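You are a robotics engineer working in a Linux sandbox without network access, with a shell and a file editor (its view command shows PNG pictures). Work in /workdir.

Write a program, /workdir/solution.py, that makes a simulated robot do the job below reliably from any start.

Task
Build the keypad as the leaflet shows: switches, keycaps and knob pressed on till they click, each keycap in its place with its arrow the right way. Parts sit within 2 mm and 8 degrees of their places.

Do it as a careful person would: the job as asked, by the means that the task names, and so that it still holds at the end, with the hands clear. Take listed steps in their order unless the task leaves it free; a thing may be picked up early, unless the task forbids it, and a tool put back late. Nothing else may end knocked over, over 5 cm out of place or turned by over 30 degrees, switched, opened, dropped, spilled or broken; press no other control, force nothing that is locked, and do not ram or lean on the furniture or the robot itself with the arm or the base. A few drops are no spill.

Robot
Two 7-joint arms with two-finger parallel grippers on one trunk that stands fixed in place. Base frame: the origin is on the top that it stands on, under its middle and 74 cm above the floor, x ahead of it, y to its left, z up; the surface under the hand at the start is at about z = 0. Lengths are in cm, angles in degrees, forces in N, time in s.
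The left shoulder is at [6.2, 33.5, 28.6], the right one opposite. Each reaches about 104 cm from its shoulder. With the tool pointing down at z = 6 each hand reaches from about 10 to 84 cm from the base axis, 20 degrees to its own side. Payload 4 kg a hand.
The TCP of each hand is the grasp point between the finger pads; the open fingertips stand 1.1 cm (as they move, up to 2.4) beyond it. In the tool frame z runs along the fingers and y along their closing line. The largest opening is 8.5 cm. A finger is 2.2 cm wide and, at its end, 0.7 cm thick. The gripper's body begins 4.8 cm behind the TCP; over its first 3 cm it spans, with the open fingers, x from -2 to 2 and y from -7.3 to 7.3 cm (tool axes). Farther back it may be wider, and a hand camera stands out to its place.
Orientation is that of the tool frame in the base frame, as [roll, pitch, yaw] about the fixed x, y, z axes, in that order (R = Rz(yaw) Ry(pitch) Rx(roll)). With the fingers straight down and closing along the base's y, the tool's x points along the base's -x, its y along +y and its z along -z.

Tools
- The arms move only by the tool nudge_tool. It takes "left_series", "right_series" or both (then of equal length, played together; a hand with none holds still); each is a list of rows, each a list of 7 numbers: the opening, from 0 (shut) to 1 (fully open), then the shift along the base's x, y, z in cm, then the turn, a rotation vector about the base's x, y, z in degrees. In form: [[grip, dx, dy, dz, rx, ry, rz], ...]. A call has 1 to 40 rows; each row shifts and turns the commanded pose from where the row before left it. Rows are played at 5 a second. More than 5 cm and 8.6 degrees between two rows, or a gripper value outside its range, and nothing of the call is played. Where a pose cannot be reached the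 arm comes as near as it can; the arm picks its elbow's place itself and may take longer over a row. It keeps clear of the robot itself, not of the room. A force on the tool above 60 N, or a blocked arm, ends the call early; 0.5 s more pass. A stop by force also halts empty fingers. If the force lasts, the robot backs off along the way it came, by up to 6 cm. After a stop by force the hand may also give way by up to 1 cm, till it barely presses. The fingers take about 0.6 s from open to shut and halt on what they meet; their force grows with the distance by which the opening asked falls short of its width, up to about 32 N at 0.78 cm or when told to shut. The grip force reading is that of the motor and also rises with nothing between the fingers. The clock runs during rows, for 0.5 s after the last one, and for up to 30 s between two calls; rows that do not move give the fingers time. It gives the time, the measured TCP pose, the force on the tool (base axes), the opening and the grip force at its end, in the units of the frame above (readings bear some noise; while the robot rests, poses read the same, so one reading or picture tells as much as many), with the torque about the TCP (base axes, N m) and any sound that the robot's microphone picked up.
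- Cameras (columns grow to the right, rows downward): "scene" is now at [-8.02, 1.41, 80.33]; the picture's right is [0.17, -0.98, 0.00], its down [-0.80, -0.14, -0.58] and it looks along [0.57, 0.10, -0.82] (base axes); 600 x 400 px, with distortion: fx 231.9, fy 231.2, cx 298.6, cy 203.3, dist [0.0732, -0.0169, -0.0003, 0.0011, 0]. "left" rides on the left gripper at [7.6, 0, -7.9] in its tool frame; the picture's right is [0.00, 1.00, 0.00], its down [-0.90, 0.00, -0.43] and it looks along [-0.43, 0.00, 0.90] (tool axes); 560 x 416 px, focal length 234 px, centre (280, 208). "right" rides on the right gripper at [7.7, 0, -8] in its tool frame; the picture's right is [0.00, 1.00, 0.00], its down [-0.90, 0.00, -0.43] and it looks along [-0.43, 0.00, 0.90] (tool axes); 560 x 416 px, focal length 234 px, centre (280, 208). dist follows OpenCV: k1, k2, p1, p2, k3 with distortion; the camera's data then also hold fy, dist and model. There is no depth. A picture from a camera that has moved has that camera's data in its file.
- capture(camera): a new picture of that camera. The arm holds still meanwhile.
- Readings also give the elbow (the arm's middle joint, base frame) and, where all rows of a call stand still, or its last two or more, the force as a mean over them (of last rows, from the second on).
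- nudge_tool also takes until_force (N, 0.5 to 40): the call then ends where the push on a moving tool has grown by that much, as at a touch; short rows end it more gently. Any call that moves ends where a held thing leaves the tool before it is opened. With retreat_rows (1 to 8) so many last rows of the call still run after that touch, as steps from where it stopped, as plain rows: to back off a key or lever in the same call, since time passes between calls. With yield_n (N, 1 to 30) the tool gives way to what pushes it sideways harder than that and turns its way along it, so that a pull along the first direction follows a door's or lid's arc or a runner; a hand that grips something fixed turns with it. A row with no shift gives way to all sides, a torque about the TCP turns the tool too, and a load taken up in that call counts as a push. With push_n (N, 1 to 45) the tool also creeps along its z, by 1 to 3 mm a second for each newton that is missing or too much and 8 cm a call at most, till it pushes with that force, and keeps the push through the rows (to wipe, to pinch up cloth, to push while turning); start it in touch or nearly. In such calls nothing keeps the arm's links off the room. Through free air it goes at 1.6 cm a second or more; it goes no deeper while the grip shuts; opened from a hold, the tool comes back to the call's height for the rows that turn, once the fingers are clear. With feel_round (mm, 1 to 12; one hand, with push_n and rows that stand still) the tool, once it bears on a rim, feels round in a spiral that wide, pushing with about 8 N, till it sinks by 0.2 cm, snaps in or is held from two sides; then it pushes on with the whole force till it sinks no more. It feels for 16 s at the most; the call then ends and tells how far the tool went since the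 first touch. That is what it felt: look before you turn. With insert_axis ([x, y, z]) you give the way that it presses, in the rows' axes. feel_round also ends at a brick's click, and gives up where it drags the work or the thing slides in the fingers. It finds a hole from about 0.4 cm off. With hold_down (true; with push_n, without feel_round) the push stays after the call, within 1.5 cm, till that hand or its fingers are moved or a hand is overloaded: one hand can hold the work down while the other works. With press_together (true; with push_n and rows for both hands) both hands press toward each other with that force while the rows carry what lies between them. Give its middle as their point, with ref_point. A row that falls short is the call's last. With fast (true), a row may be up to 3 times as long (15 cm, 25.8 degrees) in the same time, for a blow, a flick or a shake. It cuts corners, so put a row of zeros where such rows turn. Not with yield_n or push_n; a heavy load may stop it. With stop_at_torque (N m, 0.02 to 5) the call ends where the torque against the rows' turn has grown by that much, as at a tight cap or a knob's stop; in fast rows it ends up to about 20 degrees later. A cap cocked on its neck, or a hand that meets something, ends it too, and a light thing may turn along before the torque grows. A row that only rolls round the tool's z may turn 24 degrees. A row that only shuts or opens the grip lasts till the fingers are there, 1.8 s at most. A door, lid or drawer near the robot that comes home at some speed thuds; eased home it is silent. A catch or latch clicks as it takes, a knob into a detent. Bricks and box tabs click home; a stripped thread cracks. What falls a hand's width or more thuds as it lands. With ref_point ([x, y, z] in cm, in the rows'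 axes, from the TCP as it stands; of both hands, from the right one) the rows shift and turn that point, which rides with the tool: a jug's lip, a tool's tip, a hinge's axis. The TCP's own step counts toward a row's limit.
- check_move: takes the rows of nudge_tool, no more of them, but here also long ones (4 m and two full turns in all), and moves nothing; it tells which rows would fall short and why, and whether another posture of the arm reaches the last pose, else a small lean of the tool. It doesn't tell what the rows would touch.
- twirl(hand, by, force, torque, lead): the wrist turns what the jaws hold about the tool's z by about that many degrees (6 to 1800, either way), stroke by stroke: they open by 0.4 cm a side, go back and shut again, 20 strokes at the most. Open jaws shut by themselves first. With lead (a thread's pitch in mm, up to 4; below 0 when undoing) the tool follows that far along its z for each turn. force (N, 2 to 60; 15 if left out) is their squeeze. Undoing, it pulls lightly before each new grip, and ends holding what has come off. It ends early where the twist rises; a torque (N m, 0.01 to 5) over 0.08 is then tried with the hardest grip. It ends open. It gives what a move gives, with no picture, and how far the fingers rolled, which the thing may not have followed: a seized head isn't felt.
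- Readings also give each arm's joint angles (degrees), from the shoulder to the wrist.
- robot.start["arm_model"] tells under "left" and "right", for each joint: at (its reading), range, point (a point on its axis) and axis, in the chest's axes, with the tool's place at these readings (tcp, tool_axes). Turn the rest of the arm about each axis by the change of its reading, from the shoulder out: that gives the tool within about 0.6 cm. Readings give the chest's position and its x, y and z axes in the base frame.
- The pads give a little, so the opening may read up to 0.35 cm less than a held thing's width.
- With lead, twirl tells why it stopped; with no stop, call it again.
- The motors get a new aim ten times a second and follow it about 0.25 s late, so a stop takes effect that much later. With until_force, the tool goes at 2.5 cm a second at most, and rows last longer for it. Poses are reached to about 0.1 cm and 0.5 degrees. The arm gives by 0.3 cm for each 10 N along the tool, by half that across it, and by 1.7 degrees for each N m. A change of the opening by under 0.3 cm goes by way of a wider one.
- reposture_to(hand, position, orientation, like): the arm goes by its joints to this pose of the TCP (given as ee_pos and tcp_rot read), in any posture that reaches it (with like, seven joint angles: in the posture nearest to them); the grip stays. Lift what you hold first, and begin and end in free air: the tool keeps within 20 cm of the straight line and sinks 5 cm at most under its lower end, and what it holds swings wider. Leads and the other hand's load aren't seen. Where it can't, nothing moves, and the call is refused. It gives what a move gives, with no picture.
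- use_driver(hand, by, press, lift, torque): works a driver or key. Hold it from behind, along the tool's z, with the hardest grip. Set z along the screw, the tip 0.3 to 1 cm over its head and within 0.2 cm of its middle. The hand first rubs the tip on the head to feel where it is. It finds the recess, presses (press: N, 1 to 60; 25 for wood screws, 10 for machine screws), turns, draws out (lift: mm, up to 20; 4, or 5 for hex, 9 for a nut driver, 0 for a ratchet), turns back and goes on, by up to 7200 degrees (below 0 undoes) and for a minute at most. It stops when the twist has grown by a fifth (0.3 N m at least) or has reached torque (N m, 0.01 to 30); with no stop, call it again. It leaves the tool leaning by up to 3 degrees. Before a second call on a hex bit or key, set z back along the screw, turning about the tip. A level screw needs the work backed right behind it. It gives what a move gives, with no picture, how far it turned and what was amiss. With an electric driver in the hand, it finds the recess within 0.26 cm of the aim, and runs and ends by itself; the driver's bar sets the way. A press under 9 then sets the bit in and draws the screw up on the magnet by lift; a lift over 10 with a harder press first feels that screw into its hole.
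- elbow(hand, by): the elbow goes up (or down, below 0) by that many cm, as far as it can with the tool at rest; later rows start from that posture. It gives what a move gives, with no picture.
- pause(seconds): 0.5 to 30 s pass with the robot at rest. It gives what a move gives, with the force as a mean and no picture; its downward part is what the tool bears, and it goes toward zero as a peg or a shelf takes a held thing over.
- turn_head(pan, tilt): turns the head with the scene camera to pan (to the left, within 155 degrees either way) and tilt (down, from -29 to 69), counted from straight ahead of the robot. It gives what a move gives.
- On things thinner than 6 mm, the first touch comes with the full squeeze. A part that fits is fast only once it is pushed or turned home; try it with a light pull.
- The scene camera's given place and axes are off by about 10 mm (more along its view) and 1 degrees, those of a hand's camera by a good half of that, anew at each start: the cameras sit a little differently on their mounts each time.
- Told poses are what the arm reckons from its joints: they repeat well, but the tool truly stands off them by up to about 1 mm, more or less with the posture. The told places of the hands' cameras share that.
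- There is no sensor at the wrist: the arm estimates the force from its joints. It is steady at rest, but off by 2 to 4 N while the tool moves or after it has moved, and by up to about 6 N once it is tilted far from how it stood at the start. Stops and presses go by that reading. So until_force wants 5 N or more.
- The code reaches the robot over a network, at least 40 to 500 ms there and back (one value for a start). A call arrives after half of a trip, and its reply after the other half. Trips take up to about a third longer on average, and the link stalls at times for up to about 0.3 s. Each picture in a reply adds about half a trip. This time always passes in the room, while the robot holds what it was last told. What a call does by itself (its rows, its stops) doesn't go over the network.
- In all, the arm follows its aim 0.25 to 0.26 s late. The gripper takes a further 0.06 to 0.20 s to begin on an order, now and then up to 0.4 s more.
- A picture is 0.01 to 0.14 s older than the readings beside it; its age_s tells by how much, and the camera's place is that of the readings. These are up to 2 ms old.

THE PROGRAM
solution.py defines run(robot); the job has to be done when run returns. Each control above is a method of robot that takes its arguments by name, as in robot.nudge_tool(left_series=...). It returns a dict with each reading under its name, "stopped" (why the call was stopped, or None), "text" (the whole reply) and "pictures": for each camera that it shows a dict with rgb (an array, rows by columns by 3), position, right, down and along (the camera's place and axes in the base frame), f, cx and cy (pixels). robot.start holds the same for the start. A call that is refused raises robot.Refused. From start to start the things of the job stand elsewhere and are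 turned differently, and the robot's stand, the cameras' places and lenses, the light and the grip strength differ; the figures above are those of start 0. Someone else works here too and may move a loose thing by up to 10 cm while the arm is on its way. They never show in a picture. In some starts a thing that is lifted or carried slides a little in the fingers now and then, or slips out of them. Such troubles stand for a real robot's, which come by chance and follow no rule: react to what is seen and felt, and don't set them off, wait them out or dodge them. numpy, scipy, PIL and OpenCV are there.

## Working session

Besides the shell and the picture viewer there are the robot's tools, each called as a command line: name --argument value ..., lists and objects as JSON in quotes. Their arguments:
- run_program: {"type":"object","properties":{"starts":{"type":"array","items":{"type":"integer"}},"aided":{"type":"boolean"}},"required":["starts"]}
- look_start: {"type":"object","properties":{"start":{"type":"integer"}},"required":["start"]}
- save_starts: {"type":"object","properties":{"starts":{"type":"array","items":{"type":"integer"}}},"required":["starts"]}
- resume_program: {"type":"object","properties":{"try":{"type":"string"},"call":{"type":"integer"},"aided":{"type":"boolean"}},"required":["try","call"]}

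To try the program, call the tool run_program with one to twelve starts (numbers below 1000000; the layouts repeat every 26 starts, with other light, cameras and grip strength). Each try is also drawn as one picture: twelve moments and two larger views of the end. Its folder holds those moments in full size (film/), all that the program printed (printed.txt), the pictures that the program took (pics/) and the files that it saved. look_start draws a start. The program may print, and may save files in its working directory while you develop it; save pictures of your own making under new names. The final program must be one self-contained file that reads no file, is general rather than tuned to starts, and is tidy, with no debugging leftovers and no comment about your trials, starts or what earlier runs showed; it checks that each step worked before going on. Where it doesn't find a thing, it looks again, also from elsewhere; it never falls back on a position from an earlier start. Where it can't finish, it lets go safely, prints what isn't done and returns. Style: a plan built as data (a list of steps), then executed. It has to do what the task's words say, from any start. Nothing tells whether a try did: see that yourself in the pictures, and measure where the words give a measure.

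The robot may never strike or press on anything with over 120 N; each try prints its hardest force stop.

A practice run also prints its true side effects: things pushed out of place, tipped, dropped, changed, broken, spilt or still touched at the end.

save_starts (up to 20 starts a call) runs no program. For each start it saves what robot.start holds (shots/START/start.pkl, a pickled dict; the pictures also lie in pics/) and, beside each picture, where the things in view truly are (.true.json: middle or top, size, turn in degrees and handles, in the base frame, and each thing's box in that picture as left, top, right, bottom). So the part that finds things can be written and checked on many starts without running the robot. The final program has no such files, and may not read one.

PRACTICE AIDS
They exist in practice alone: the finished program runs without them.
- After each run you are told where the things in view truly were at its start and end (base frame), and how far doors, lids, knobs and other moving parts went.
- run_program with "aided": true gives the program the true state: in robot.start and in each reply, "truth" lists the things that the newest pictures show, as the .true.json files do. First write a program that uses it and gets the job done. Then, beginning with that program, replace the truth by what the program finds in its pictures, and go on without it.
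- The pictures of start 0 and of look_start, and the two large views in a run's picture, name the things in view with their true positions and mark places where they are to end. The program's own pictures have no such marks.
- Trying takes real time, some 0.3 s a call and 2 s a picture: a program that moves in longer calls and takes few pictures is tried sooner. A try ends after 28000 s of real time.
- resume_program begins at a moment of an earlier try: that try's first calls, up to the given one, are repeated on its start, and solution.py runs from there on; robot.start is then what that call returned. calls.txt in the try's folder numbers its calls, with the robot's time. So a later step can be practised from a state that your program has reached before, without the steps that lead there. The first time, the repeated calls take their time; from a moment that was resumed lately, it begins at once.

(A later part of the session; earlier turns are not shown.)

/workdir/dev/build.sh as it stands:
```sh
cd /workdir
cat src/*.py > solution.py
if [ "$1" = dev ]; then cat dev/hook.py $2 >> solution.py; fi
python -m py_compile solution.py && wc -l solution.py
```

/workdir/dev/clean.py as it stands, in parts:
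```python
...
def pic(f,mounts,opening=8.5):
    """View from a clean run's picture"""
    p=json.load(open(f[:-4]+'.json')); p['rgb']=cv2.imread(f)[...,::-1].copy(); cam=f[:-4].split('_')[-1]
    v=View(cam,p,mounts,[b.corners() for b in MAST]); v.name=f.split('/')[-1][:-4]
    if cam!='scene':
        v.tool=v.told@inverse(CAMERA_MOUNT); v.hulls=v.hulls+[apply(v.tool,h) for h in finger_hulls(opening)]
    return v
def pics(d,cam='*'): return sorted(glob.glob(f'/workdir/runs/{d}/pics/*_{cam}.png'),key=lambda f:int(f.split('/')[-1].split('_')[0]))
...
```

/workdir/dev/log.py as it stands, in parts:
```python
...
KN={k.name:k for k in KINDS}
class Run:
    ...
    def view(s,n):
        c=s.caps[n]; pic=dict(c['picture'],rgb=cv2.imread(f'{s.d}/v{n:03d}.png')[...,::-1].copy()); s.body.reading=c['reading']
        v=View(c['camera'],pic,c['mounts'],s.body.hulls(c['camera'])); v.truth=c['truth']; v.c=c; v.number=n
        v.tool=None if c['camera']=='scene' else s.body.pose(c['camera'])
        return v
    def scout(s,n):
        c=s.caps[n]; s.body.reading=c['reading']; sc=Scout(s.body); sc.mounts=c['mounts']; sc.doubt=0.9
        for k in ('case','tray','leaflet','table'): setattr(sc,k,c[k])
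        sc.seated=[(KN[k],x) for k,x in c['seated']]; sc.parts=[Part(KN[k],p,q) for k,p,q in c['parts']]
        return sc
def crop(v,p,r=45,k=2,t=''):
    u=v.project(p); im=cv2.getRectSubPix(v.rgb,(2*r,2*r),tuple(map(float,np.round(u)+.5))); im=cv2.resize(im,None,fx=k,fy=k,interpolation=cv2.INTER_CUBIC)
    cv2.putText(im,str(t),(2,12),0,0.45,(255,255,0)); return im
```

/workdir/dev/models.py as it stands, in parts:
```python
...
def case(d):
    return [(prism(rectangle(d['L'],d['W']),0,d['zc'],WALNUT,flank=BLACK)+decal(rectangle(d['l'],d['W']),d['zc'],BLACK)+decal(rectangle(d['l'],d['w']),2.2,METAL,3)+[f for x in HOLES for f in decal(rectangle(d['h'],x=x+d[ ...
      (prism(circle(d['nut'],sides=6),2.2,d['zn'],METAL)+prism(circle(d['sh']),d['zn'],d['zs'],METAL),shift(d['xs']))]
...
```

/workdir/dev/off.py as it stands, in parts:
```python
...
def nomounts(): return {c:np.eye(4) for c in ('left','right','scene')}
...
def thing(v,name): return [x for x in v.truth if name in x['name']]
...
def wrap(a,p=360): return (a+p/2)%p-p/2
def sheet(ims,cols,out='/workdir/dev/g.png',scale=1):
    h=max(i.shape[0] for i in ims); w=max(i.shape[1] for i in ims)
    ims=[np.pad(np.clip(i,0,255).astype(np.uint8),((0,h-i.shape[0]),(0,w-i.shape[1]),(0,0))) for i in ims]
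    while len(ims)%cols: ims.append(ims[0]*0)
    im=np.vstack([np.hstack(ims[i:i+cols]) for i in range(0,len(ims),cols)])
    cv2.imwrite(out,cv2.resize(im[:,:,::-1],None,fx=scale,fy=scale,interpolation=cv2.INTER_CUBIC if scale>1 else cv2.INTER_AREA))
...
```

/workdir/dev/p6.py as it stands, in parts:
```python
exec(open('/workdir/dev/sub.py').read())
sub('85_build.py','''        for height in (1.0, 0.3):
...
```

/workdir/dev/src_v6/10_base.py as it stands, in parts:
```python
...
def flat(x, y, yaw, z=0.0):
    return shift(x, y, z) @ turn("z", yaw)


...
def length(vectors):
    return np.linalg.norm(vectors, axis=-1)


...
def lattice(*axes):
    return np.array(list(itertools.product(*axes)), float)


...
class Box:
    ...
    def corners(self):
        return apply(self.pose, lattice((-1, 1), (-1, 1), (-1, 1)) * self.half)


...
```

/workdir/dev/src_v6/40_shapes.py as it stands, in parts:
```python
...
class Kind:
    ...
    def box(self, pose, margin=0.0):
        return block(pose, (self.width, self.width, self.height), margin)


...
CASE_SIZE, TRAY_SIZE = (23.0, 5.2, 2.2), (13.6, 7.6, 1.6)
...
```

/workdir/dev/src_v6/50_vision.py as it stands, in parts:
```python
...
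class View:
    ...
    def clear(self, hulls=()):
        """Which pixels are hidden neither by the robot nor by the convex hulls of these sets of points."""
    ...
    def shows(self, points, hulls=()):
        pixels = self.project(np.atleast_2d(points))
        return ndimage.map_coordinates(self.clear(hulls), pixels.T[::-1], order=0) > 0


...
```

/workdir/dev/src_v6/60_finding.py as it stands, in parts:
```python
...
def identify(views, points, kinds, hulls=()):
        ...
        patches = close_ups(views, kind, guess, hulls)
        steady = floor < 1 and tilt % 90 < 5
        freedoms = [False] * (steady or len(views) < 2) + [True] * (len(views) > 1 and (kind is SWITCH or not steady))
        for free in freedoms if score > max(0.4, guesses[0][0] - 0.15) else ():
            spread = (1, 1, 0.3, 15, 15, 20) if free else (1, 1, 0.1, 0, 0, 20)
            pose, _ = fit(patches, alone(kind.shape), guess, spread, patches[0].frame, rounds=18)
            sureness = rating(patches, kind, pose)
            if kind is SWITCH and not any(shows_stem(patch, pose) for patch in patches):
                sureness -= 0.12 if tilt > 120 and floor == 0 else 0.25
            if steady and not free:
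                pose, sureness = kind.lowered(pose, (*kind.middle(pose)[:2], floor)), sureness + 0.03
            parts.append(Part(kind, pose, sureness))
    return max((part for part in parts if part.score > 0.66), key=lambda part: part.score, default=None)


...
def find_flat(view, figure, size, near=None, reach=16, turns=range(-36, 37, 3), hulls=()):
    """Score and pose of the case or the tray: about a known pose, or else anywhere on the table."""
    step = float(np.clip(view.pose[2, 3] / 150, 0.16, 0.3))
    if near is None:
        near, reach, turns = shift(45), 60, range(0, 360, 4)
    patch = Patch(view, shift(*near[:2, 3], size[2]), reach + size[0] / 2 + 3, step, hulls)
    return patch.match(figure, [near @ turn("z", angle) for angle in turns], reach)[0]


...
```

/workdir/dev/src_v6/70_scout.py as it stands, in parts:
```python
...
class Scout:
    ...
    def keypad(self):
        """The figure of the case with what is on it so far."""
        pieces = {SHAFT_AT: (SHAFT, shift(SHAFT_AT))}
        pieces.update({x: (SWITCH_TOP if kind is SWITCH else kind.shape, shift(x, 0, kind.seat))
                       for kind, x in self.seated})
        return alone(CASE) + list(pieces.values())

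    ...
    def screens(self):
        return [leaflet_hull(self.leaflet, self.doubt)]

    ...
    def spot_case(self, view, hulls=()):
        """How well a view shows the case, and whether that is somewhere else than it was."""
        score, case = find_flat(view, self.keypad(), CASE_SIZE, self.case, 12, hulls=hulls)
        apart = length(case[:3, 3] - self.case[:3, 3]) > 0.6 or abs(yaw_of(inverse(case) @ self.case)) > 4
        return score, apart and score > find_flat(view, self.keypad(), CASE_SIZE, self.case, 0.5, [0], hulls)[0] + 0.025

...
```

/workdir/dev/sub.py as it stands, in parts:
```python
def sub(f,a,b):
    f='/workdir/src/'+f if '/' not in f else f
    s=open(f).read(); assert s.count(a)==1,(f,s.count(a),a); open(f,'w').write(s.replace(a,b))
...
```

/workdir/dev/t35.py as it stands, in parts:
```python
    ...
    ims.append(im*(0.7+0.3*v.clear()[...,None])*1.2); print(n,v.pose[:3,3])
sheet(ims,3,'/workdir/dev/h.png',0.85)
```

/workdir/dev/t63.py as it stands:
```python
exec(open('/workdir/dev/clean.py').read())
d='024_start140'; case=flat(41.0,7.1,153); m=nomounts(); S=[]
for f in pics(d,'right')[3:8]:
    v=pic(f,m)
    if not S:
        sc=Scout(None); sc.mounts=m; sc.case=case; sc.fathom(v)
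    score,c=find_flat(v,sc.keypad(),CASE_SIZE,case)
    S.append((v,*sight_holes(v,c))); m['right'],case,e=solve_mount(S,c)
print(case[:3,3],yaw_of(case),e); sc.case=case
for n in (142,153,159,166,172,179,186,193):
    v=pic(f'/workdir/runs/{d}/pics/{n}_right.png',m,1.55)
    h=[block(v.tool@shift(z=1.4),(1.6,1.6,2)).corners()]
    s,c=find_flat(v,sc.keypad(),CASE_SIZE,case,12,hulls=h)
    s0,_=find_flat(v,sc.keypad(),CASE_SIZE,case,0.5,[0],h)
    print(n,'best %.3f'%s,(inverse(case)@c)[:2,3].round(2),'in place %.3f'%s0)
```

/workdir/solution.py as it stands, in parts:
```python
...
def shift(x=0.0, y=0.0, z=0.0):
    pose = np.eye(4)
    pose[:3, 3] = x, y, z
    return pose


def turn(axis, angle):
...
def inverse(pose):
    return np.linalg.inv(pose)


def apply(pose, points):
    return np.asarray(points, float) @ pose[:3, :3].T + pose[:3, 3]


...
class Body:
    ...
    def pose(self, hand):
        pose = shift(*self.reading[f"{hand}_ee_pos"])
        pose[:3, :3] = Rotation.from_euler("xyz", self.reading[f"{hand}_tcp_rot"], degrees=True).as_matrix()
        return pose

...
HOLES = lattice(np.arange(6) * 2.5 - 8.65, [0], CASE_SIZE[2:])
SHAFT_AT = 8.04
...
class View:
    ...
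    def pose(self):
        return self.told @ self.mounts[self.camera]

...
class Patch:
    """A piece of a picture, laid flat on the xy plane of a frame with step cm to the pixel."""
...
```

```bash
cd /workdir; cat > dev/t64.py <<'E'
exec(open('/workdir/dev/clean.py').read())
ims=[]
for d,n,p in (('023_start111',111,(27.9,26.9,.6)),('023_start117',105,(67,9.9,.8)),('023_start117',141,(67,9.9,.7)),('023_start116',51,(54.5,-19.3,.9))):
    r=Run(d); sc=r.scout(n); p=np.array(p)
    for k in (n-1,n):
        v=r.view(k); print(d,k,v.shows(p+lattice((-.9,.9),(-.9,.9),[0]),sc.screens()),v.shows(p,sc.screens()))
        v.rgb=v.rgb*(0.55+0.45*v.clear(sc.screens()))[...,None]; ims.append(crop(v,p,45,3,f'{d[-3:]} {k}'))
sheet(ims,4)
E
python dev/t64.py
```

```text
023_start111 110 [ True  True  True  True] [ True]
023_start111 111 [ True  True  True  True] [ True]
023_start117 104 [False False  True  True] [ True]
023_start117 105 [ True False  True  True] [ True]
023_start117 140 [False False  True  True] [False]
023_start117 141 [ True False  True  True] [ True]
023_start116 50 [ True  True  True  True] [ True]
023_start116 51 [ True  True  True  True] [ True]
```

View /workdir/dev/g.png

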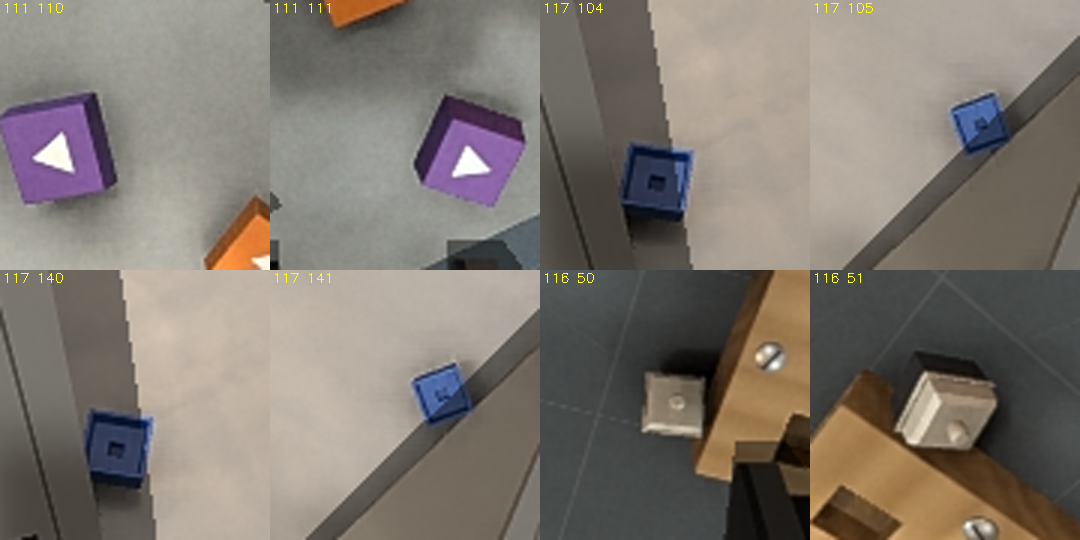

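```bash
cd /workdir && cat > dev/p7.py <<'E'
exec(open('/workdir/dev/sub.py').read())
sub('60_finding.py','tilt > 120 and floor == 0 else','tilt > 120 and floor < 0.4 else')
sub('60_finding.py','size[2]), reach + size[0] / 2 + 3, step','size[2]), max(reach, 12) + size[0] / 2 + 3, step')
E
python dev/p7.py; cat > dev/t65.py <<'E'
exec(open('/workdir/dev/clean.py').read())
rg=np.random.default_rng(int(sys.argv[1])); gaps=[]; miss=0; N=0
for d in sorted(glob.glob('runs/02[03]_start*'))[int(sys.argv[1])::2]:
    R=Run(d[5:]); idx=[n for n,c in enumerate(R.caps) if c['who'][-1]=='put_on' and c['held']]
    for n in idx[::3]:
        sc=R.scout(n); v=R.view(n); k,hold,_=v.c['held']; h=[KN[k].box(v.tool@hold).corners()]
        t=thing(v,'case')
        if t and length(np.subtract(t[0]['centre'][:2],sc.case[:2,3]))>0.5: continue
        s,c=find_flat(v,sc.keypad(),CASE_SIZE,sc.case,12,hulls=h); s0,_=find_flat(v,sc.keypad(),CASE_SIZE,sc.case,0.5,[0],h)
        if length(c[:3,3]-sc.case[:3,3])>0.6: print(d,n,'apart, gap %.3f'%(s-s0))
        gaps.append(s-s0); true=sc.case
        for _ in range(2):
            a=rg.uniform(0,6.28); r=rg.uniform(1.5,8); dy=rg.uniform(-8,8); sc.case=true@flat(r*np.cos(a),r*np.sin(a),dy)
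            s,moved=sc.spot_case(v,h); N+=1
            if not (moved or s<0.25): miss+=1; print(d,n,'MISSED',round(r*np.cos(a),1),round(r*np.sin(a),1),round(dy),round(s,2))
print(len(gaps),'gap max %.3f'%max(gaps),'missed',miss,'of',N)
E
python dev/t63.py; timeout 540 sh dev/two.sh dev/t65.py
```

```text
[41.125  7.048  0.   ] 152.86691167383725 0.18491020954180382
142 best 0.699 [-2.5  -0.02] in place 0.696
153 best 0.703 [0. 0.] in place 0.703
159 best 0.700 [-2.5  -0.02] in place 0.699
166 best 0.701 [-2.5  -0.02] in place 0.699
172 best 0.699 [0. 0.] in place 0.699
179 best 0.698 [-2.5  -0.02] in place 0.697
186 best 0.702 [0. 0.] in place 0.702
193 best 0.684 [-2.5  -0.02] in place 0.683
runs/020_start61 23 apart, gap 0.011
67 gap max 0.011 missed 0 of 134
runs/020_start75 55 apart, gap 0.014
64 gap max 0.014 missed 0 of 128
```

```bash
cd /workdir && sh dev/build.sh && cp -r src dev/src_v7 && python -c "import solution" && awk 'length>120{print FILENAME": "FNR}' solution.py; grep -n -i -E "dev only|open\(|pickle|truth|imwrite|\bstart [0-9]|trial|earlier run" solution.py; python -m pyflakes solution.py 2>&1 | head -5
```

```text
1705 solution.py
python3.13: No module named pyflakes
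```

run_program --starts '[142,143,144,145,146,147,148,149,150,151,152,153]'

```text
start 142: the program ran to its end; ended at 1715 s after 926 calls; force stops 0; side effects: none; picture: runs/025_start142/film.png
truly, at the start (base frame, cm): keypad case middle [52.8, -3.4, 1.9], turned 166.0 degrees; key switch middle [76.3, -15.6, 1.0], turned -93.0 degrees; blue keycap middle [9.5, 8.5, 0.6], turned -5.0 degrees; key switch middle [63.1, -21.7, 1.8], turned 135.0 degrees; green keycap middle [17.2, 12.3, 0.6], turned 155.0 degrees; key switch middle [66.3, -10.1, 1.0], turned 31.0 degrees; orange keycap middle [4.3, 18.1, 0.6], turned 101.0 degrees; key switch middle [61.7, -38.8, 1.0], turned -154.0 degrees; purple keycap middle [24.3, 28.0, 0.6], turned 20.0 degrees; key switch middle [58.3, -27.1, 1.0], turned 76.0 degrees; teal keycap middle [32.1, 21.5, 0.6], turned 95.0 degrees; key switch middle [57.2, -21.7, 1.8], turned 135.0 degrees; red keycap middle [28.1, 5.8, 0.6], turned -55.0 degrees; copper knob middle [31.3, 9.2, 0.9], turned 25.0 degrees; leaflet middle [29.7, -25.7, 13.3], turned 119.0 degrees
truly, at the end (base frame, cm): keypad case middle [52.8, -3.4, 1.9], turned 165.0 degrees; key switch middle [49.1, -2.4, 2.4], turned 76.0 degrees; blue keycap middle [61.2, -5.5, 3.2], turned 165.0 degrees; key switch middle [61.2, -5.5, 2.4], turned 75.0 degrees; green keycap middle [58.8, -4.9, 3.2], turned 165.0 degrees; key switch middle [54.0, -3.7, 2.4], turned 165.0 degrees; orange keycap middle [56.4, -4.3, 3.2], turned 163.0 degrees; purple keycap middle [54.0, -3.7, 3.2], turned 165.0 degrees; key switch middle [56.4, -4.3, 2.4], turned 165.0 degrees; teal keycap middle [51.5, -3.0, 3.2], turned 165.0 degrees; key switch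 middle [58.8, -4.9, 2.4], turned -105.0 degrees; red keycap middle [49.1, -2.4, 3.2], turned 166.0 degrees; copper knob middle [45.1, -1.4, 3.4], turned 76.0 degrees
switch into hole 3: stopped (right hand): the held thing left the tool; the commanded pose is now the measured one
switch into hole 3: the switch has slid in the fingers
switch into hole 3: stopped (left hand): the held thing left the tool; the commanded pose is now the measured one
green keycap onto switch 2: stopped (right hand): the held thing left the tool; the commanded pose is now the measured one
orange keycap onto switch 3: stopped (right hand): the held thing left the tool; the commanded pose is now the measured one
The keypad is built.

start 143: the program ran to its end; ended at 1489 s after 810 calls; force stops 0; side effects: none; picture: runs/025_start143/film.png
truly, at the start (base frame, cm): keypad case middle [51.5, -27.7, 1.9], turned -44.0 degrees; key switch middle [7.8, -23.6, 1.0], turned -45.0 degrees; blue keycap middle [76.8, 1.3, 0.6], turned -83.0 degrees; key switch middle [30.7, -10.5, 1.0], turned 142.0 degrees; green keycap middle [58.1, -2.5, 0.6], turned -37.0 degrees; key switch middle [21.3, -23.2, 1.0], turned 83.0 degrees; orange keycap middle [91.3, 1.6, 0.6], turned -77.0 degrees; key switch middle [10.8, -10.1, 1.8], turned 0.0 degrees; purple keycap middle [72.6, -13.5, 0.6], turned 178.0 degrees; key switch middle [15.0, -10.1, 1.8], turned 0.0 degrees; teal keycap middle [76.3, -6.3, 0.6], turned -12.0 degrees; key switch middle [21.1, -6.7, 0.8], turned -110.0 degrees; red keycap middle [64.5, -6.0, 0.6], turned 146.0 degrees; copper knob middle [58.5, -10.8, 0.9], turned -9.0 degrees; leaflet middle [44.6, 16.0, 13.3], turned -15.0 degrees
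truly, at the end (base frame, cm): keypad case middle [51.5, -27.7, 1.9], turned -44.0 degrees; key switch middle [54.2, -30.4, 2.4], turned 46.0 degrees; blue keycap middle [45.2, -21.7, 3.2], turned -44.0 degrees; green keycap middle [47.0, -23.5, 3.2], turned -45.0 degrees; orange keycap middle [48.8, -25.2, 3.2], turned -44.0 degrees; purple keycap middle [50.6, -26.9, 3.2], turned -45.0 degrees; teal keycap middle [52.4, -28.6, 3.2], turned -44.0 degrees; red keycap middle [54.2, -30.4, 3.2], turned -45.0 degrees; copper knob middle [57.2, -33.2, 3.4], turned 127.0 degrees
The keypad is built.

start 144: the program ran to its end; ended at 1183 s after 633 calls; force stops 0; side effects: none; picture: runs/025_start144/film.png
truly, at the start (base frame, cm): keypad case middle [55.1, -15.0, 1.9], turned 101.0 degrees; key switch middle [24.4, -24.1, 1.0], turned 129.0 degrees; blue keycap middle [72.8, -11.6, 0.6], turned 26.0 degrees; key switch middle [25.0, -14.3, 1.8], turned 0.0 degrees; green keycap middle [75.7, -30.0, 0.6], turned -24.0 degrees; key switch middle [41.8, -18.9, 1.0], turned 62.0 degrees; orange keycap middle [86.1, -2.7, 0.6], turned 89.0 degrees; key switch middle [20.8, -10.1, 1.8], turned 0.0 degrees; purple keycap middle [91.1, -18.4, 0.6], turned 36.0 degrees; key switch middle [25.0, -10.1, 1.8], turned 0.0 degrees; teal keycap middle [82.5, -24.1, 0.6], turned 20.0 degrees; key switch middle [47.3, -5.4, 1.0], turned -67.0 degrees; red keycap middle [77.6, -25.1, 0.6], turned -154.0 degrees; copper knob middle [68.7, -23.8, 0.9], turned -64.0 degrees; leaflet middle [55.0, 15.7, 13.3], turned 15.0 degrees
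truly, at the end (base frame, cm): keypad case middle [55.1, -15.0, 1.9], turned 101.0 degrees; blue keycap middle [56.8, -23.5, 3.2], turned 102.0 degrees; key switch middle [56.3, -21.0, 2.4], turned 12.0 degrees; green keycap middle [56.3, -21.0, 3.2], turned 102.0 degrees; orange keycap middle [55.8, -18.6, 3.2], turned 103.0 degrees; purple keycap middle [55.3, -16.1, 3.2], turned 102.0 degrees; key switch middle [56.8, -23.5, 2.4], turned 102.0 degrees; teal keycap middle [54.8, -13.7, 3.2], turned 102.0 degrees; red keycap middle [54.4, -11.2, 3.2], turned 102.0 degrees; copper knob middle [53.6, -7.2, 3.4], turned -53.0 degrees
The keypad is built.

start 145: the program ran to its end; ended at 1416 s after 755 calls; force stops 0; side effects: none; picture: runs/025_start145/film.png
truly, at the start (base frame, cm): keypad case middle [20.0, 12.7, 1.9], turned -165.0 degrees; key switch middle [35.0, 45.8, 1.0], turned 119.0 degrees; blue keycap middle [25.0, -31.8, 0.6], turned 27.0 degrees; key switch middle [20.7, 30.0, 1.8], turned -90.0 degrees; green keycap middle [17.8, -11.2, 0.6], turned -107.0 degrees; key switch middle [20.7, 25.8, 1.8], turned -90.0 degrees; orange keycap middle [19.0, -23.7, 0.6], turned -58.0 degrees; key switch middle [31.4, 34.8, 1.0], turned 99.0 degrees; purple keycap middle [27.4, -27.1, 0.6], turned -2.0 degrees; key switch middle [24.9, 30.0, 1.8], turned -90.0 degrees; teal keycap middle [25.6, -18.9, 0.6], turned 6.0 degrees; key switch middle [30.5, 22.2, 1.0], turned 46.0 degrees; red keycap middle [32.9, -10.6, 0.6], turned 70.0 degrees; copper knob middle [23.9, -11.1, 0.9], turned -122.0 degrees; leaflet middle [51.8, -0.8, 13.3], turned -105.0 degrees; lid middle [25.5, 71.0, 22.0], turned 180.0 degrees
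truly, at the end (base frame, cm): keypad case middle [20.0, 12.7, 1.9], turned -165.0 degrees; blue keycap middle [28.4, 14.9, 3.2], turned -165.0 degrees; green keycap middle [26.0, 14.3, 3.2], turned -165.0 degrees; orange keycap middle [23.6, 13.6, 3.2], turned -165.0 degrees; purple keycap middle [21.1, 13.0, 3.2], turned -165.0 degrees; teal keycap middle [18.7, 12.3, 3.2], turned -165.0 degrees; red keycap middle [16.3, 11.7, 3.2], turned -166.0 degrees; copper knob middle [12.4, 10.6, 3.4], turned -145.0 degrees
switch into hole 3: the switch has slid in the fingers
purple keycap onto switch 4: the purple keycap has slid in the fingers
purple keycap onto switch 4: the purple keycap has slid in the fingers
purple keycap onto switch 4: the purple keycap has slid in the fingers
red keycap onto switch 6: the red keycap has slid in the fingers
The keypad is built.

start 146: the program ran to its end; ended at 1297 s after 672 calls; force stops 0; side effects: none; picture: runs/025_start146/film.png
truly, at the start (base frame, cm): keypad case middle [50.1, 3.2, 1.9], turned -46.0 degrees; key switch middle [69.0, -19.3, 1.0], turned 46.0 degrees; blue keycap middle [14.8, 17.4, 0.6], turned 27.0 degrees; key switch middle [59.2, -11.4, 1.0], turned -163.0 degrees; green keycap middle [32.9, 5.5, 0.6], turned -37.0 degrees; key switch middle [65.0, -8.8, 1.0], turned 110.0 degrees; orange keycap middle [17.5, 33.0, 0.6], turned -158.0 degrees; key switch middle [48.5, -33.5, 1.0], turned 63.0 degrees; purple keycap middle [21.5, 26.5, 0.6], turned -40.0 degrees; key switch middle [54.3, -32.5, 1.0], turned 21.0 degrees; teal keycap middle [27.5, 16.9, 0.6], turned 45.0 degrees; key switch middle [55.5, -23.8, 0.8], turned 96.0 degrees; red keycap middle [36.9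, 13.3, 0.6], turned 151.0 degrees; copper knob middle [24.4, 8.6, 0.9], turned 55.0 degrees; leaflet middle [25.4, -15.4, 13.3], turned 143.0 degrees
truly, at the end (base frame, cm): keypad case middle [50.1, 3.2, 1.9], turned -47.0 degrees; blue keycap middle [44.1, 9.5, 3.2], turned -47.0 degrees; green keycap middle [45.8, 7.7, 3.2], turned -46.0 degrees; orange keycap middle [47.5, 5.9, 3.2], turned -48.0 degrees; purple keycap middle [49.3, 4.0, 3.2], turned -46.0 degrees; teal keycap middle [51.0, 2.2, 3.2], turned -47.0 degrees; red keycap middle [52.7, 0.4, 3.2], turned -46.0 degrees; copper knob middle [55.5, -2.6, 3.4], turned 98.0 degrees
The keypad is built.

start 147: the program ran to its end; ended at 1189 s after 658 calls; force stops 0; side effects: none; picture: runs/025_start147/film.png
truly, at the start (base frame, cm): keypad case middle [50.3, 6.2, 1.9], turned 34.0 degrees; key switch middle [75.3, -15.4, 1.0], turned -35.0 degrees; blue keycap middle [13.6, 16.7, 0.6], turned 65.0 degrees; key switch middle [56.5, -6.1, 1.0], turned -6.0 degrees; green keycap middle [32.9, 23.8, 0.6], turned 75.0 degrees; key switch middle [42.9, -13.6, 1.0], turned -109.0 degrees; orange keycap middle [5.2, 16.6, 0.6], turned -43.0 degrees; key switch middle [63.1, -27.7, 1.8], turned 135.0 degrees; purple keycap middle [25.4, 16.7, 0.6], turned -21.0 degrees; key switch middle [48.8, -34.5, 1.0], turned -109.0 degrees; teal keycap middle [21.2, 4.0, 0.6], turned 60.0 degrees; key switch middle [52.2, -17.5, 1.0], turned -170.0 degrees; red keycap middle [26.0, 0.4, 0.6], turned -25.0 degrees; copper knob middle [39.9, 12.9, 0.9], turned -176.0 degrees; leaflet middle [23.8, -23.1, 13.3], turned 139.0 degrees
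truly, at the end (base frame, cm): keypad case middle [50.4, 6.2, 1.9], turned 34.0 degrees; blue keycap middle [43.1, 1.4, 3.2], turned 33.0 degrees; key switch middle [49.4, 5.6, 2.4], turned -147.0 degrees; green keycap middle [45.2, 2.8, 3.2], turned 34.0 degrees; orange keycap middle [47.3, 4.2, 3.2], turned 34.0 degrees; purple keycap middle [49.4, 5.6, 3.2], turned 34.0 degrees; teal keycap middle [51.4, 7.0, 3.2], turned 33.0 degrees; red keycap middle [53.5, 8.4, 3.2], turned 35.0 degrees; copper knob middle [56.9, 10.7, 3.4], turned 71.0 degrees
switch into hole 3: the switch is no longer as it was
purple keycap onto switch 4: stopped in row 3 (right hand): the held thing left the tool; the commanded pose is now the measured one
purple keycap onto switch 4: the purple keycap has slid in the fingers
The keypad is built.

start 148: the program ran to its end; ended at 1142 s after 572 calls; force stops 0; side effects: none; picture: runs/025_start148/film.png
truly, at the start (base frame, cm): keypad case middle [52.9, 0.6, 1.9], turned -69.0 degrees; key switch middle [68.3, -22.4, 1.0], turned 68.0 degrees; blue keycap middle [36.7, 13.7, 0.6], turned -143.0 degrees; key switch middle [59.4, -29.2, 1.0], turned 156.0 degrees; green keycap middle [53.8, 23.5, 0.6], turned 152.0 degrees; key switch middle [65.0, -16.3, 1.0], turned -93.0 degrees; orange keycap middle [33.9, 28.7, 0.6], turned -90.0 degrees; key switch middle [33.0, -32.8, 1.0], turned -94.0 degrees; purple keycap middle [55.2, 33.9, 0.6], turned 154.0 degrees; key switch middle [45.1, -30.0, 1.8], turned 90.0 degrees; teal keycap middle [58.2, 29.0, 0.6], turned -12.0 degrees; key switch middle [45.1, -25.8, 1.8], turned 90.0 degrees; red keycap middle [46.9, 20.0, 0.6], turned 106.0 degrees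; copper knob middle [35.4, 6.4, 0.9], turned 61.0 degrees; leaflet middle [18.5, -0.7, 13.3], turned 92.0 degrees
truly, at the end (base frame, cm): keypad case middle [52.9, 0.7, 1.9], turned -69.0 degrees; blue keycap middle [49.8, 8.8, 3.2], turned -68.0 degrees; green keycap middle [50.7, 6.4, 3.2], turned -69.0 degrees; orange keycap middle [51.6, 4.1, 3.2], turned -68.0 degrees; purple keycap middle [52.5, 1.8, 3.2], turned -69.0 degrees; teal keycap middle [53.4, -0.6, 3.2], turned -68.0 degrees; red keycap middle [54.3, -2.9, 3.2], turned -68.0 degrees; copper knob middle [55.8, -6.7, 3.4], turned -97.0 degrees
green keycap onto switch 2: the fingers did not close on the green keycap
The keypad is built.

start 149: the program ran to its end; ended at 1466 s after 761 calls; force stops 0; side effects: none; picture: runs/025_start149/film.png
truly, at the start (base frame, cm): keypad case middle [44.8, 7.3, 1.9], turned -135.0 degrees; key switch middle [69.2, -7.4, 1.0], turned 133.0 degrees; blue keycap middle [11.0, 14.0, 0.6], turned 74.0 degrees; key switch middle [63.1, -21.7, 1.8], turned 135.0 degrees; green keycap middle [25.7, 11.6, 0.6], turned -127.0 degrees; key switch middle [59.6, -10.7, 1.0], turned 49.0 degrees; orange keycap middle [10.4, 23.2, 0.6], turned 113.0 degrees; key switch middle [59.1, -38.7, 1.0], turned -38.0 degrees; purple keycap middle [14.3, 34.3, 0.6], turned 4.0 degrees; key switch middle [60.2, -24.7, 1.8], turned 135.0 degrees; teal keycap middle [29.3, 20.4, 0.6], turned -67.0 degrees; key switch middle [54.1, -25.1, 1.0], turned 89.0 degrees; red keycap middle [23.7, 5.1, 0.6], turned -146.0 degrees; copper knob middle [32.6, 12.8, 0.9], turned -167.0 degrees; leaflet middle [25.9, -16.2, 13.3], turned 133.0 degrees
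truly, at the end (base frame, cm): keypad case middle [44.7, 7.3, 1.9], turned -135.0 degrees; blue keycap middle [50.9, 13.5, 3.2], turned -135.0 degrees; key switch middle [49.1, 11.7, 2.4], turned -45.0 degrees; green keycap middle [49.1, 11.7, 3.2], turned -135.0 degrees; key switch middle [47.4, 9.9, 2.4], turned -45.0 degrees; orange keycap middle [47.4, 9.9, 3.2], turned -135.0 degrees; purple keycap middle [45.6, 8.2, 3.2], turned -135.0 degrees; teal keycap middle [43.8, 6.4, 3.2], turned -135.0 degrees; red keycap middle [42.0, 4.6, 3.2], turned -135.0 degrees; copper knob middle [39.1, 1.7, 3.4], turned 64.0 degrees
switch into hole 2: stopped (right hand): the held thing left the tool; the commanded pose is now the measured one
switch into hole 2: stopped (right hand): the held thing left the tool; the commanded pose is now the measured one
green keycap onto switch 2: the green keycap has slid in the fingers
The keypad is built.

start 150: the program ran to its end; ended at 1322 s after 766 calls; force stops 0; side effects: none; picture: runs/025_start150/film.png
truly, at the start (base frame, cm): keypad case middle [57.6, 14.6, 1.9], turned -112.0 degrees; key switch middle [76.5, 31.0, 1.0], turned -45.0 degrees; blue keycap middle [37.2, 10.9, 0.6], turned 32.0 degrees; key switch middle [77.0, 22.8, 1.0], turned 119.0 degrees; green keycap middle [26.1, 13.7, 0.6], turned 136.0 degrees; key switch middle [61.4, 29.4, 1.0], turned 129.0 degrees; orange keycap middle [20.2, 23.2, 0.6], turned -168.0 degrees; key switch middle [89.2, 10.1, 1.8], turned -180.0 degrees; purple keycap middle [14.9, 16.9, 0.6], turned 163.0 degrees; key switch middle [85.0, 10.1, 1.8], turned -180.0 degrees; teal keycap middle [36.2, 15.6, 0.6], turned 15.0 degrees; key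 switch middle [70.4, -2.4, 1.0], turned -134.0 degrees; red keycap middle [29.2, 21.7, 0.6], turned 121.0 degrees; copper knob middle [41.1, 24.4, 0.9], turned 15.0 degrees; leaflet middle [42.6, -11.9, 13.3], turned 177.0 degrees
truly, at the end (base frame, cm): keypad case middle [57.6, 14.6, 1.9], turned -112.0 degrees; blue keycap middle [60.9, 22.6, 3.2], turned -113.0 degrees; green keycap middle [60.0, 20.3, 3.2], turned -112.0 degrees; orange keycap middle [59.0, 18.0, 3.2], turned -112.0 degrees; purple keycap middle [58.1, 15.7, 3.2], turned -113.0 degrees; teal keycap middle [57.1, 13.4, 3.2], turned -111.0 degrees; red keycap middle [56.2, 11.1, 3.2], turned -114.0 degrees; copper knob middle [54.6, 7.3, 3.4], turned -69.0 degrees
The keypad is built.

start 151: the program ran to its end; ended at 1335 s after 723 calls; force stops 0; side effects: none; picture: runs/025_start151/film.png
truly, at the start (base frame, cm): keypad case middle [46.5, -24.5, 1.9], turned -18.0 degrees; key switch middle [20.8, -14.3, 1.8], turned 0.0 degrees; blue keycap middle [80.7, -6.6, 0.6], turned -179.0 degrees; key switch middle [25.0, -14.3, 1.8], turned 0.0 degrees; green keycap middle [75.6, -22.5, 0.6], turned 16.0 degrees; key switch middle [32.5, -16.7, 0.9], turned 13.0 degrees; orange keycap middle [76.9, -17.2, 0.6], turned -84.0 degrees; key switch middle [21.4, -7.0, 1.0], turned 58.0 degrees; purple keycap middle [78.8, -13.0, 0.6], turned 31.0 degrees; key switch middle [41.1, -13.8, 1.0], turned 39.0 degrees; teal keycap middle [74.3, -26.3, 0.6], turned -90.0 degrees; key switch middle [37.0, -8.9, 1.0], turned 44.0 degrees; red keycap middle [63.2, -12.3, 0.6], turned 27.0 degrees; copper knob middle [65.6, -18.2, 0.9], turned 31.0 degrees; leaflet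 middle [60.1, 12.2, 13.3], turned 7.0 degrees
truly, at the end (base frame, cm): keypad case middle [46.5, -24.5, 1.9], turned -18.0 degrees; key switch middle [40.6, -22.6, 2.4], turned 71.0 degrees; blue keycap middle [38.3, -21.8, 3.2], turned -18.0 degrees; green keycap middle [40.6, -22.6, 3.2], turned -19.0 degrees; key switch middle [50.1, -25.7, 2.4], turned -108.0 degrees; orange keycap middle [43.0, -23.4, 3.2], turned -18.0 degrees; key switch middle [43.0, -23.4, 2.4], turned -18.0 degrees; purple keycap middle [45.4, -24.1, 3.2], turned -18.0 degrees; key switch middle [45.4, -24.1, 2.4], turned 72.0 degrees; teal keycap middle [47.8, -24.9, 3.2], turned -18.0 degrees; red keycap middle [50.1, -25.7, 3.2], turned -17.0 degrees; copper knob middle [54.0, -27.0, 3.4], turned -108.0 degrees
switch into hole 2: the switch has slid in the fingers
switch into hole 6: stopped in row 3 (left hand): the held thing left the tool; the commanded pose is now the measured one
The keypad is built.

start 152: the program ran to its end; ended at 1555 s after 778 calls; force stops 0; side effects: none; picture: runs/025_start152/film.png
truly, at the start (base frame, cm): keypad case middle [49.0, 2.2, 1.9], turned 40.0 degrees; key switch middle [35.5, -31.9, 1.0], turned 166.0 degrees; blue keycap middle [32.2, 40.4, 0.6], turned 92.0 degrees; key switch middle [30.8, -32.0, 1.0], turned 98.0 degrees; green keycap middle [47.2, 19.7, 0.6], turned 155.0 degrees; key switch middle [46.9, -18.2, 0.8], turned -111.0 degrees; orange keycap middle [41.4, 48.5, 0.6], turned 175.0 degrees; key switch middle [44.5, -43.2, 1.0], turned 117.0 degrees; purple keycap middle [60.7, 32.7, 0.6], turned 96.0 degrees; key switch middle [40.1, -25.0, 1.8], turned 90.0 degrees; teal keycap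 middle [29.5, 31.9, 0.6], turned -46.0 degrees; key switch middle [40.1, -20.8, 1.8], turned 90.0 degrees; red keycap middle [35.4, 19.0, 0.6], turned -159.0 degrees; copper knob middle [42.1, 16.1, 0.9], turned 3.0 degrees; leaflet middle [16.8, -1.0, 13.3], turned 91.0 degrees
truly, at the end (base frame, cm): keypad case middle [49.0, 2.2, 1.9], turned 40.0 degrees; blue keycap middle [42.4, -3.4, 3.2], turned 41.0 degrees; green keycap middle [44.3, -1.8, 3.2], turned 41.0 degrees; orange keycap middle [46.2, -0.2, 3.2], turned 41.0 degrees; purple keycap middle [48.1, 1.5, 3.2], turned 40.0 degrees; teal keycap middle [50.0, 3.1, 3.2], turned 37.0 degrees; red keycap middle [51.9, 4.7, 3.2], turned 40.0 degrees; copper knob middle [55.0, 7.4, 3.4], turned -75.0 degrees
switch into hole 6: the switch has slid in the fingers
orange keycap onto switch 3: the orange keycap has slid in the fingers
teal keycap onto switch 5: stopped (left hand): the held thing left the tool; the commanded pose is now the measured one
The keypad is built.

start 153: the program ran to its end; ended at 1468 s after 663 calls; force stops 0; side effects: none; picture: runs/025_start153/film.png
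truly, at the start (base frame, cm): keypad case middle [51.3, 3.1, 1.9], turned -115.0 degrees; key switch middle [66.1, -24.7, 1.8], turned 135.0 degrees; blue keycap middle [20.9, 22.0, 0.6], turned -127.0 degrees; key switch middle [73.7, -17.0, 1.0], turned -6.0 degrees; green keycap middle [41.4, 22.9, 0.6], turned 99.0 degrees; key switch middle [60.0, -1.6, 1.0], turned -127.0 degrees; orange keycap middle [4.3, 13.7, 0.6], turned 103.0 degrees; key switch middle [71.4, -30.9, 1.0], turned 60.0 degrees; purple keycap middle [12.8, 22.5, 0.6], turned 19.0 degrees; key switch middle [59.7, -10.7, 1.0], turned 155.0 degrees; teal keycap middle [24.5, 28.2, 0.6], turned 82.0 degrees; key switch middle [50.7, -21.1, 1.0], turned 42.0 degrees; red keycap middle [19.5, 7.7, 0.6], turned 125.0 degrees; copper knob middle [41.4, 9.5, 0.9], turned 116.0 degrees; leaflet middle [25.1, -21.4, 13.3], turned 145.0 degrees
truly, at the end (base frame, cm): keypad case middle [57.6, 8.3, 1.9], turned -116.0 degrees; blue keycap middle [61.5, 16.1, 3.2], turned -117.0 degrees; green keycap middle [60.4, 13.9, 3.2], turned -117.0 degrees; orange keycap middle [59.3, 11.7, 3.2], turned -117.0 degrees; purple keycap middle [58.2, 9.4, 3.2], turned -116.0 degrees; teal keycap middle [57.0, 7.2, 3.2], turned -117.0 degrees; red keycap middle [55.9, 4.9, 3.2], turned -117.0 degrees; copper knob middle [54.1, 1.3, 3.4], turned -8.0 degrees
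calibrate the left camera: the views of the case do not agree
The keypad is built.
```

```bash
cd /workdir; cat > dev/t66.py <<'E'
exec(open('/workdir/dev/clean.py').read())
E={142:"52.8 -3.4 165 61.2 -5.5 165 58.8 -4.9 165 56.4 -4.3 163 54.0 -3.7 165 51.5 -3.0 165 49.1 -2.4 166 45.1 -1.4 0",
143:"51.5 -27.7 -44 45.2 -21.7 -44 47.0 -23.5 -45 48.8 -25.2 -44 50.6 -26.9 -45 52.4 -28.6 -44 54.2 -30.4 -45 57.2 -33.2 0",
144:"55.1 -15.0 101 56.8 -23.5 102 56.3 -21.0 102 55.8 -18.6 103 55.3 -16.1 102 54.8 -13.7 102 54.4 -11.2 102 53.6 -7.2 0",
145:"20.0 12.7 -165 28.4 14.9 -165 26.0 14.3 -165 23.6 13.6 -165 21.1 13.0 -165 18.7 12.3 -165 16.3 11.7 -166 12.4 10.6 0",
146:"50.1 3.2 -47 44.1 9.5 -47 45.8 7.7 -46 47.5 5.9 -48 49.3 4.0 -46 51.0 2.2 -47 52.7 0.4 -46 55.5 -2.6 0",
147:"50.4 6.2 34 43.1 1.4 33 45.2 2.8 34 47.3 4.2 34 49.4 5.6 34 51.4 7.0 33 53.5 8.4 35 56.9 10.7 0",
148:"52.9 0.7 -69 49.8 8.8 -68 50.7 6.4 -69 51.6 4.1 -68 52.5 1.8 -69 53.4 -0.6 -68 54.3 -2.9 -68 55.8 -6.7 0",
149:"44.7 7.3 -135 50.9 13.5 -135 49.1 11.7 -135 47.4 9.9 -135 45.6 8.2 -135 43.8 6.4 -135 42.0 4.6 -135 39.1 1.7 0",
150:"57.6 14.6 -112 60.9 22.6 -113 60.0 20.3 -112 59.0 18.0 -112 58.1 15.7 -113 57.1 13.4 -111 56.2 11.1 -114 54.6 7.3 0",
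151:"46.5 -24.5 -18 38.3 -21.8 -18 40.6 -22.6 -19 43.0 -23.4 -18 45.4 -24.1 -18 47.8 -24.9 -18 50.1 -25.7 -17 54.0 -27.0 0",
152:"49.0 2.2 40 42.4 -3.4 41 44.3 -1.8 41 46.2 -0.2 41 48.1 1.5 40 50.0 3.1 37 51.9 4.7 40 55.0 7.4 0",
153:"57.6 8.3 -116 61.5 16.1 -117 60.4 13.9 -117 59.3 11.7 -117 58.2 9.4 -116 57.0 7.2 -117 55.9 4.9 -117 54.1 1.3 0"}
LF={142:(29.7,-25.7,119),143:(44.6,16,-15),144:(55,15.7,15),145:(51.8,-.8,-105),146:(25.4,-15.4,143),147:(23.8,-23.1,139),148:(18.5,-.7,92),149:(25.9,-16.2,133),150:(42.6,-11.9,177),151:(60.1,12.2,7),152:(16.8,-1,91),153:(25.1,-21.4,145)}
ims=[]; lf=[]
for s,t in E.items():
    a=np.array(t.split(),float).reshape(-1,3); case=flat(*a[0])
    err=length(apply(inverse(case),a[1:]*(1,1,0))[:,:2]-np.c_[np.r_[HOLES[:,0],SHAFT_AT],np.zeros(7)])
    print(s,'max offset mm %.1f'%(10*err.max()),'max turn',np.abs(wrap(a[1:7,2]-a[0,2])).max())
    F=[f for f in pics(f'025_start{s}') if 'scene' not in f]
    v=pic(F[-1],nomounts(),3.6); im=Patch(v,case@shift(z=3.8)@turn('x',180),(13,3.2),0.055).image.copy(); cv2.putText(im,str(s),(2,12),0,0.45,(255,255,0)); ims.append(im)
    fr=flat(*LF[s])@shift(y=-9.65)@turn('x',60.5)@shift(0,15.2,0); best=None
    for f in F[:22]:
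        v=pic(f,nomounts()); e=apply(inverse(fr),v.pose[:3,3]); q=v.shows(apply(fr,lattice(range(-20,21,5),range(-14,15,4),[0]))).mean()**3*e[2]/length(e)**2
        if best is None or q>best[0]: best=(q,v)
    im=Patch(best[1],fr@turn('x',180),(22,16),0.11).image.copy(); cv2.putText(im,str(s),(2,12),0,0.45,(255,0,0)); lf.append(im)
sheet(ims,3); sheet(lf,4,'/workdir/dev/h.png')
E
python dev/t66.py; awk '{printf "%s:%s:%s ", $1,$2,substr($4,1,3)} END{print ""}' runs/025_start153/calls.txt | cut -c1-620; cmp solution.py runs/025_start153/solution.py && echo "solution.py is the tested file"
```

```text
142 max offset mm 1.5 max turn 2.0
143 max offset mm 1.2 max turn 1.0
144 max offset mm 1.0 max turn 2.0
145 max offset mm 1.7 max turn 1.0
146 max offset mm 1.2 max turn 1.0
147 max offset mm 1.7 max turn 1.0
148 max offset mm 1.1 max turn 1.0
149 max offset mm 1.2 max turn 0.0
150 max offset mm 1.6 max turn 2.0
151 max offset mm 1.5 max turn 1.0
152 max offset mm 1.6 max turn 3.0
153 max offset mm 2.3 max turn 1.0
1:1.1:nud 2:1.5:cap 3:3.4:nud 4:3.9:cap 5:9.2:rep 6:14.2:rep 7:15.5:pau 8:20.3:rep 9:25.2:rep 10:26.6:pau 11:27.0:cap 12:27.6:cap 13:29.2:tur 14:29.6:cap 15:42.8:rep 16:45.0:rep 17:47.5:rep 18:48.9:pau 19:49.2:cap 20:63.0:rep 21:64.4:pau 22:64.8:cap 23:77.8:rep 24:79.3:pau 25:79.8:cap 26:86.4:rep 27:87.9:pau 28:88.5:cap 29:92.8:rep 30:94.2:pau 31:94.7:cap 32:106.7:rep 33:108.1:pau 34:108.5:cap 35:120.0:rep 36:121.4:pau 37:121.8:cap 38:127.5:rep 39:129.0:pau 40:129.5:cap 41:141.2:rep 42:142.6:pau 43:143.0:cap 44:146.5:rep 45:148.7:rep 46:150.6:rep 47:152.6:rep 48:153.9:pau 49:156.1:rep 50:158.2:rep 51:160.4:rep 52
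solution.py is the tested file
```

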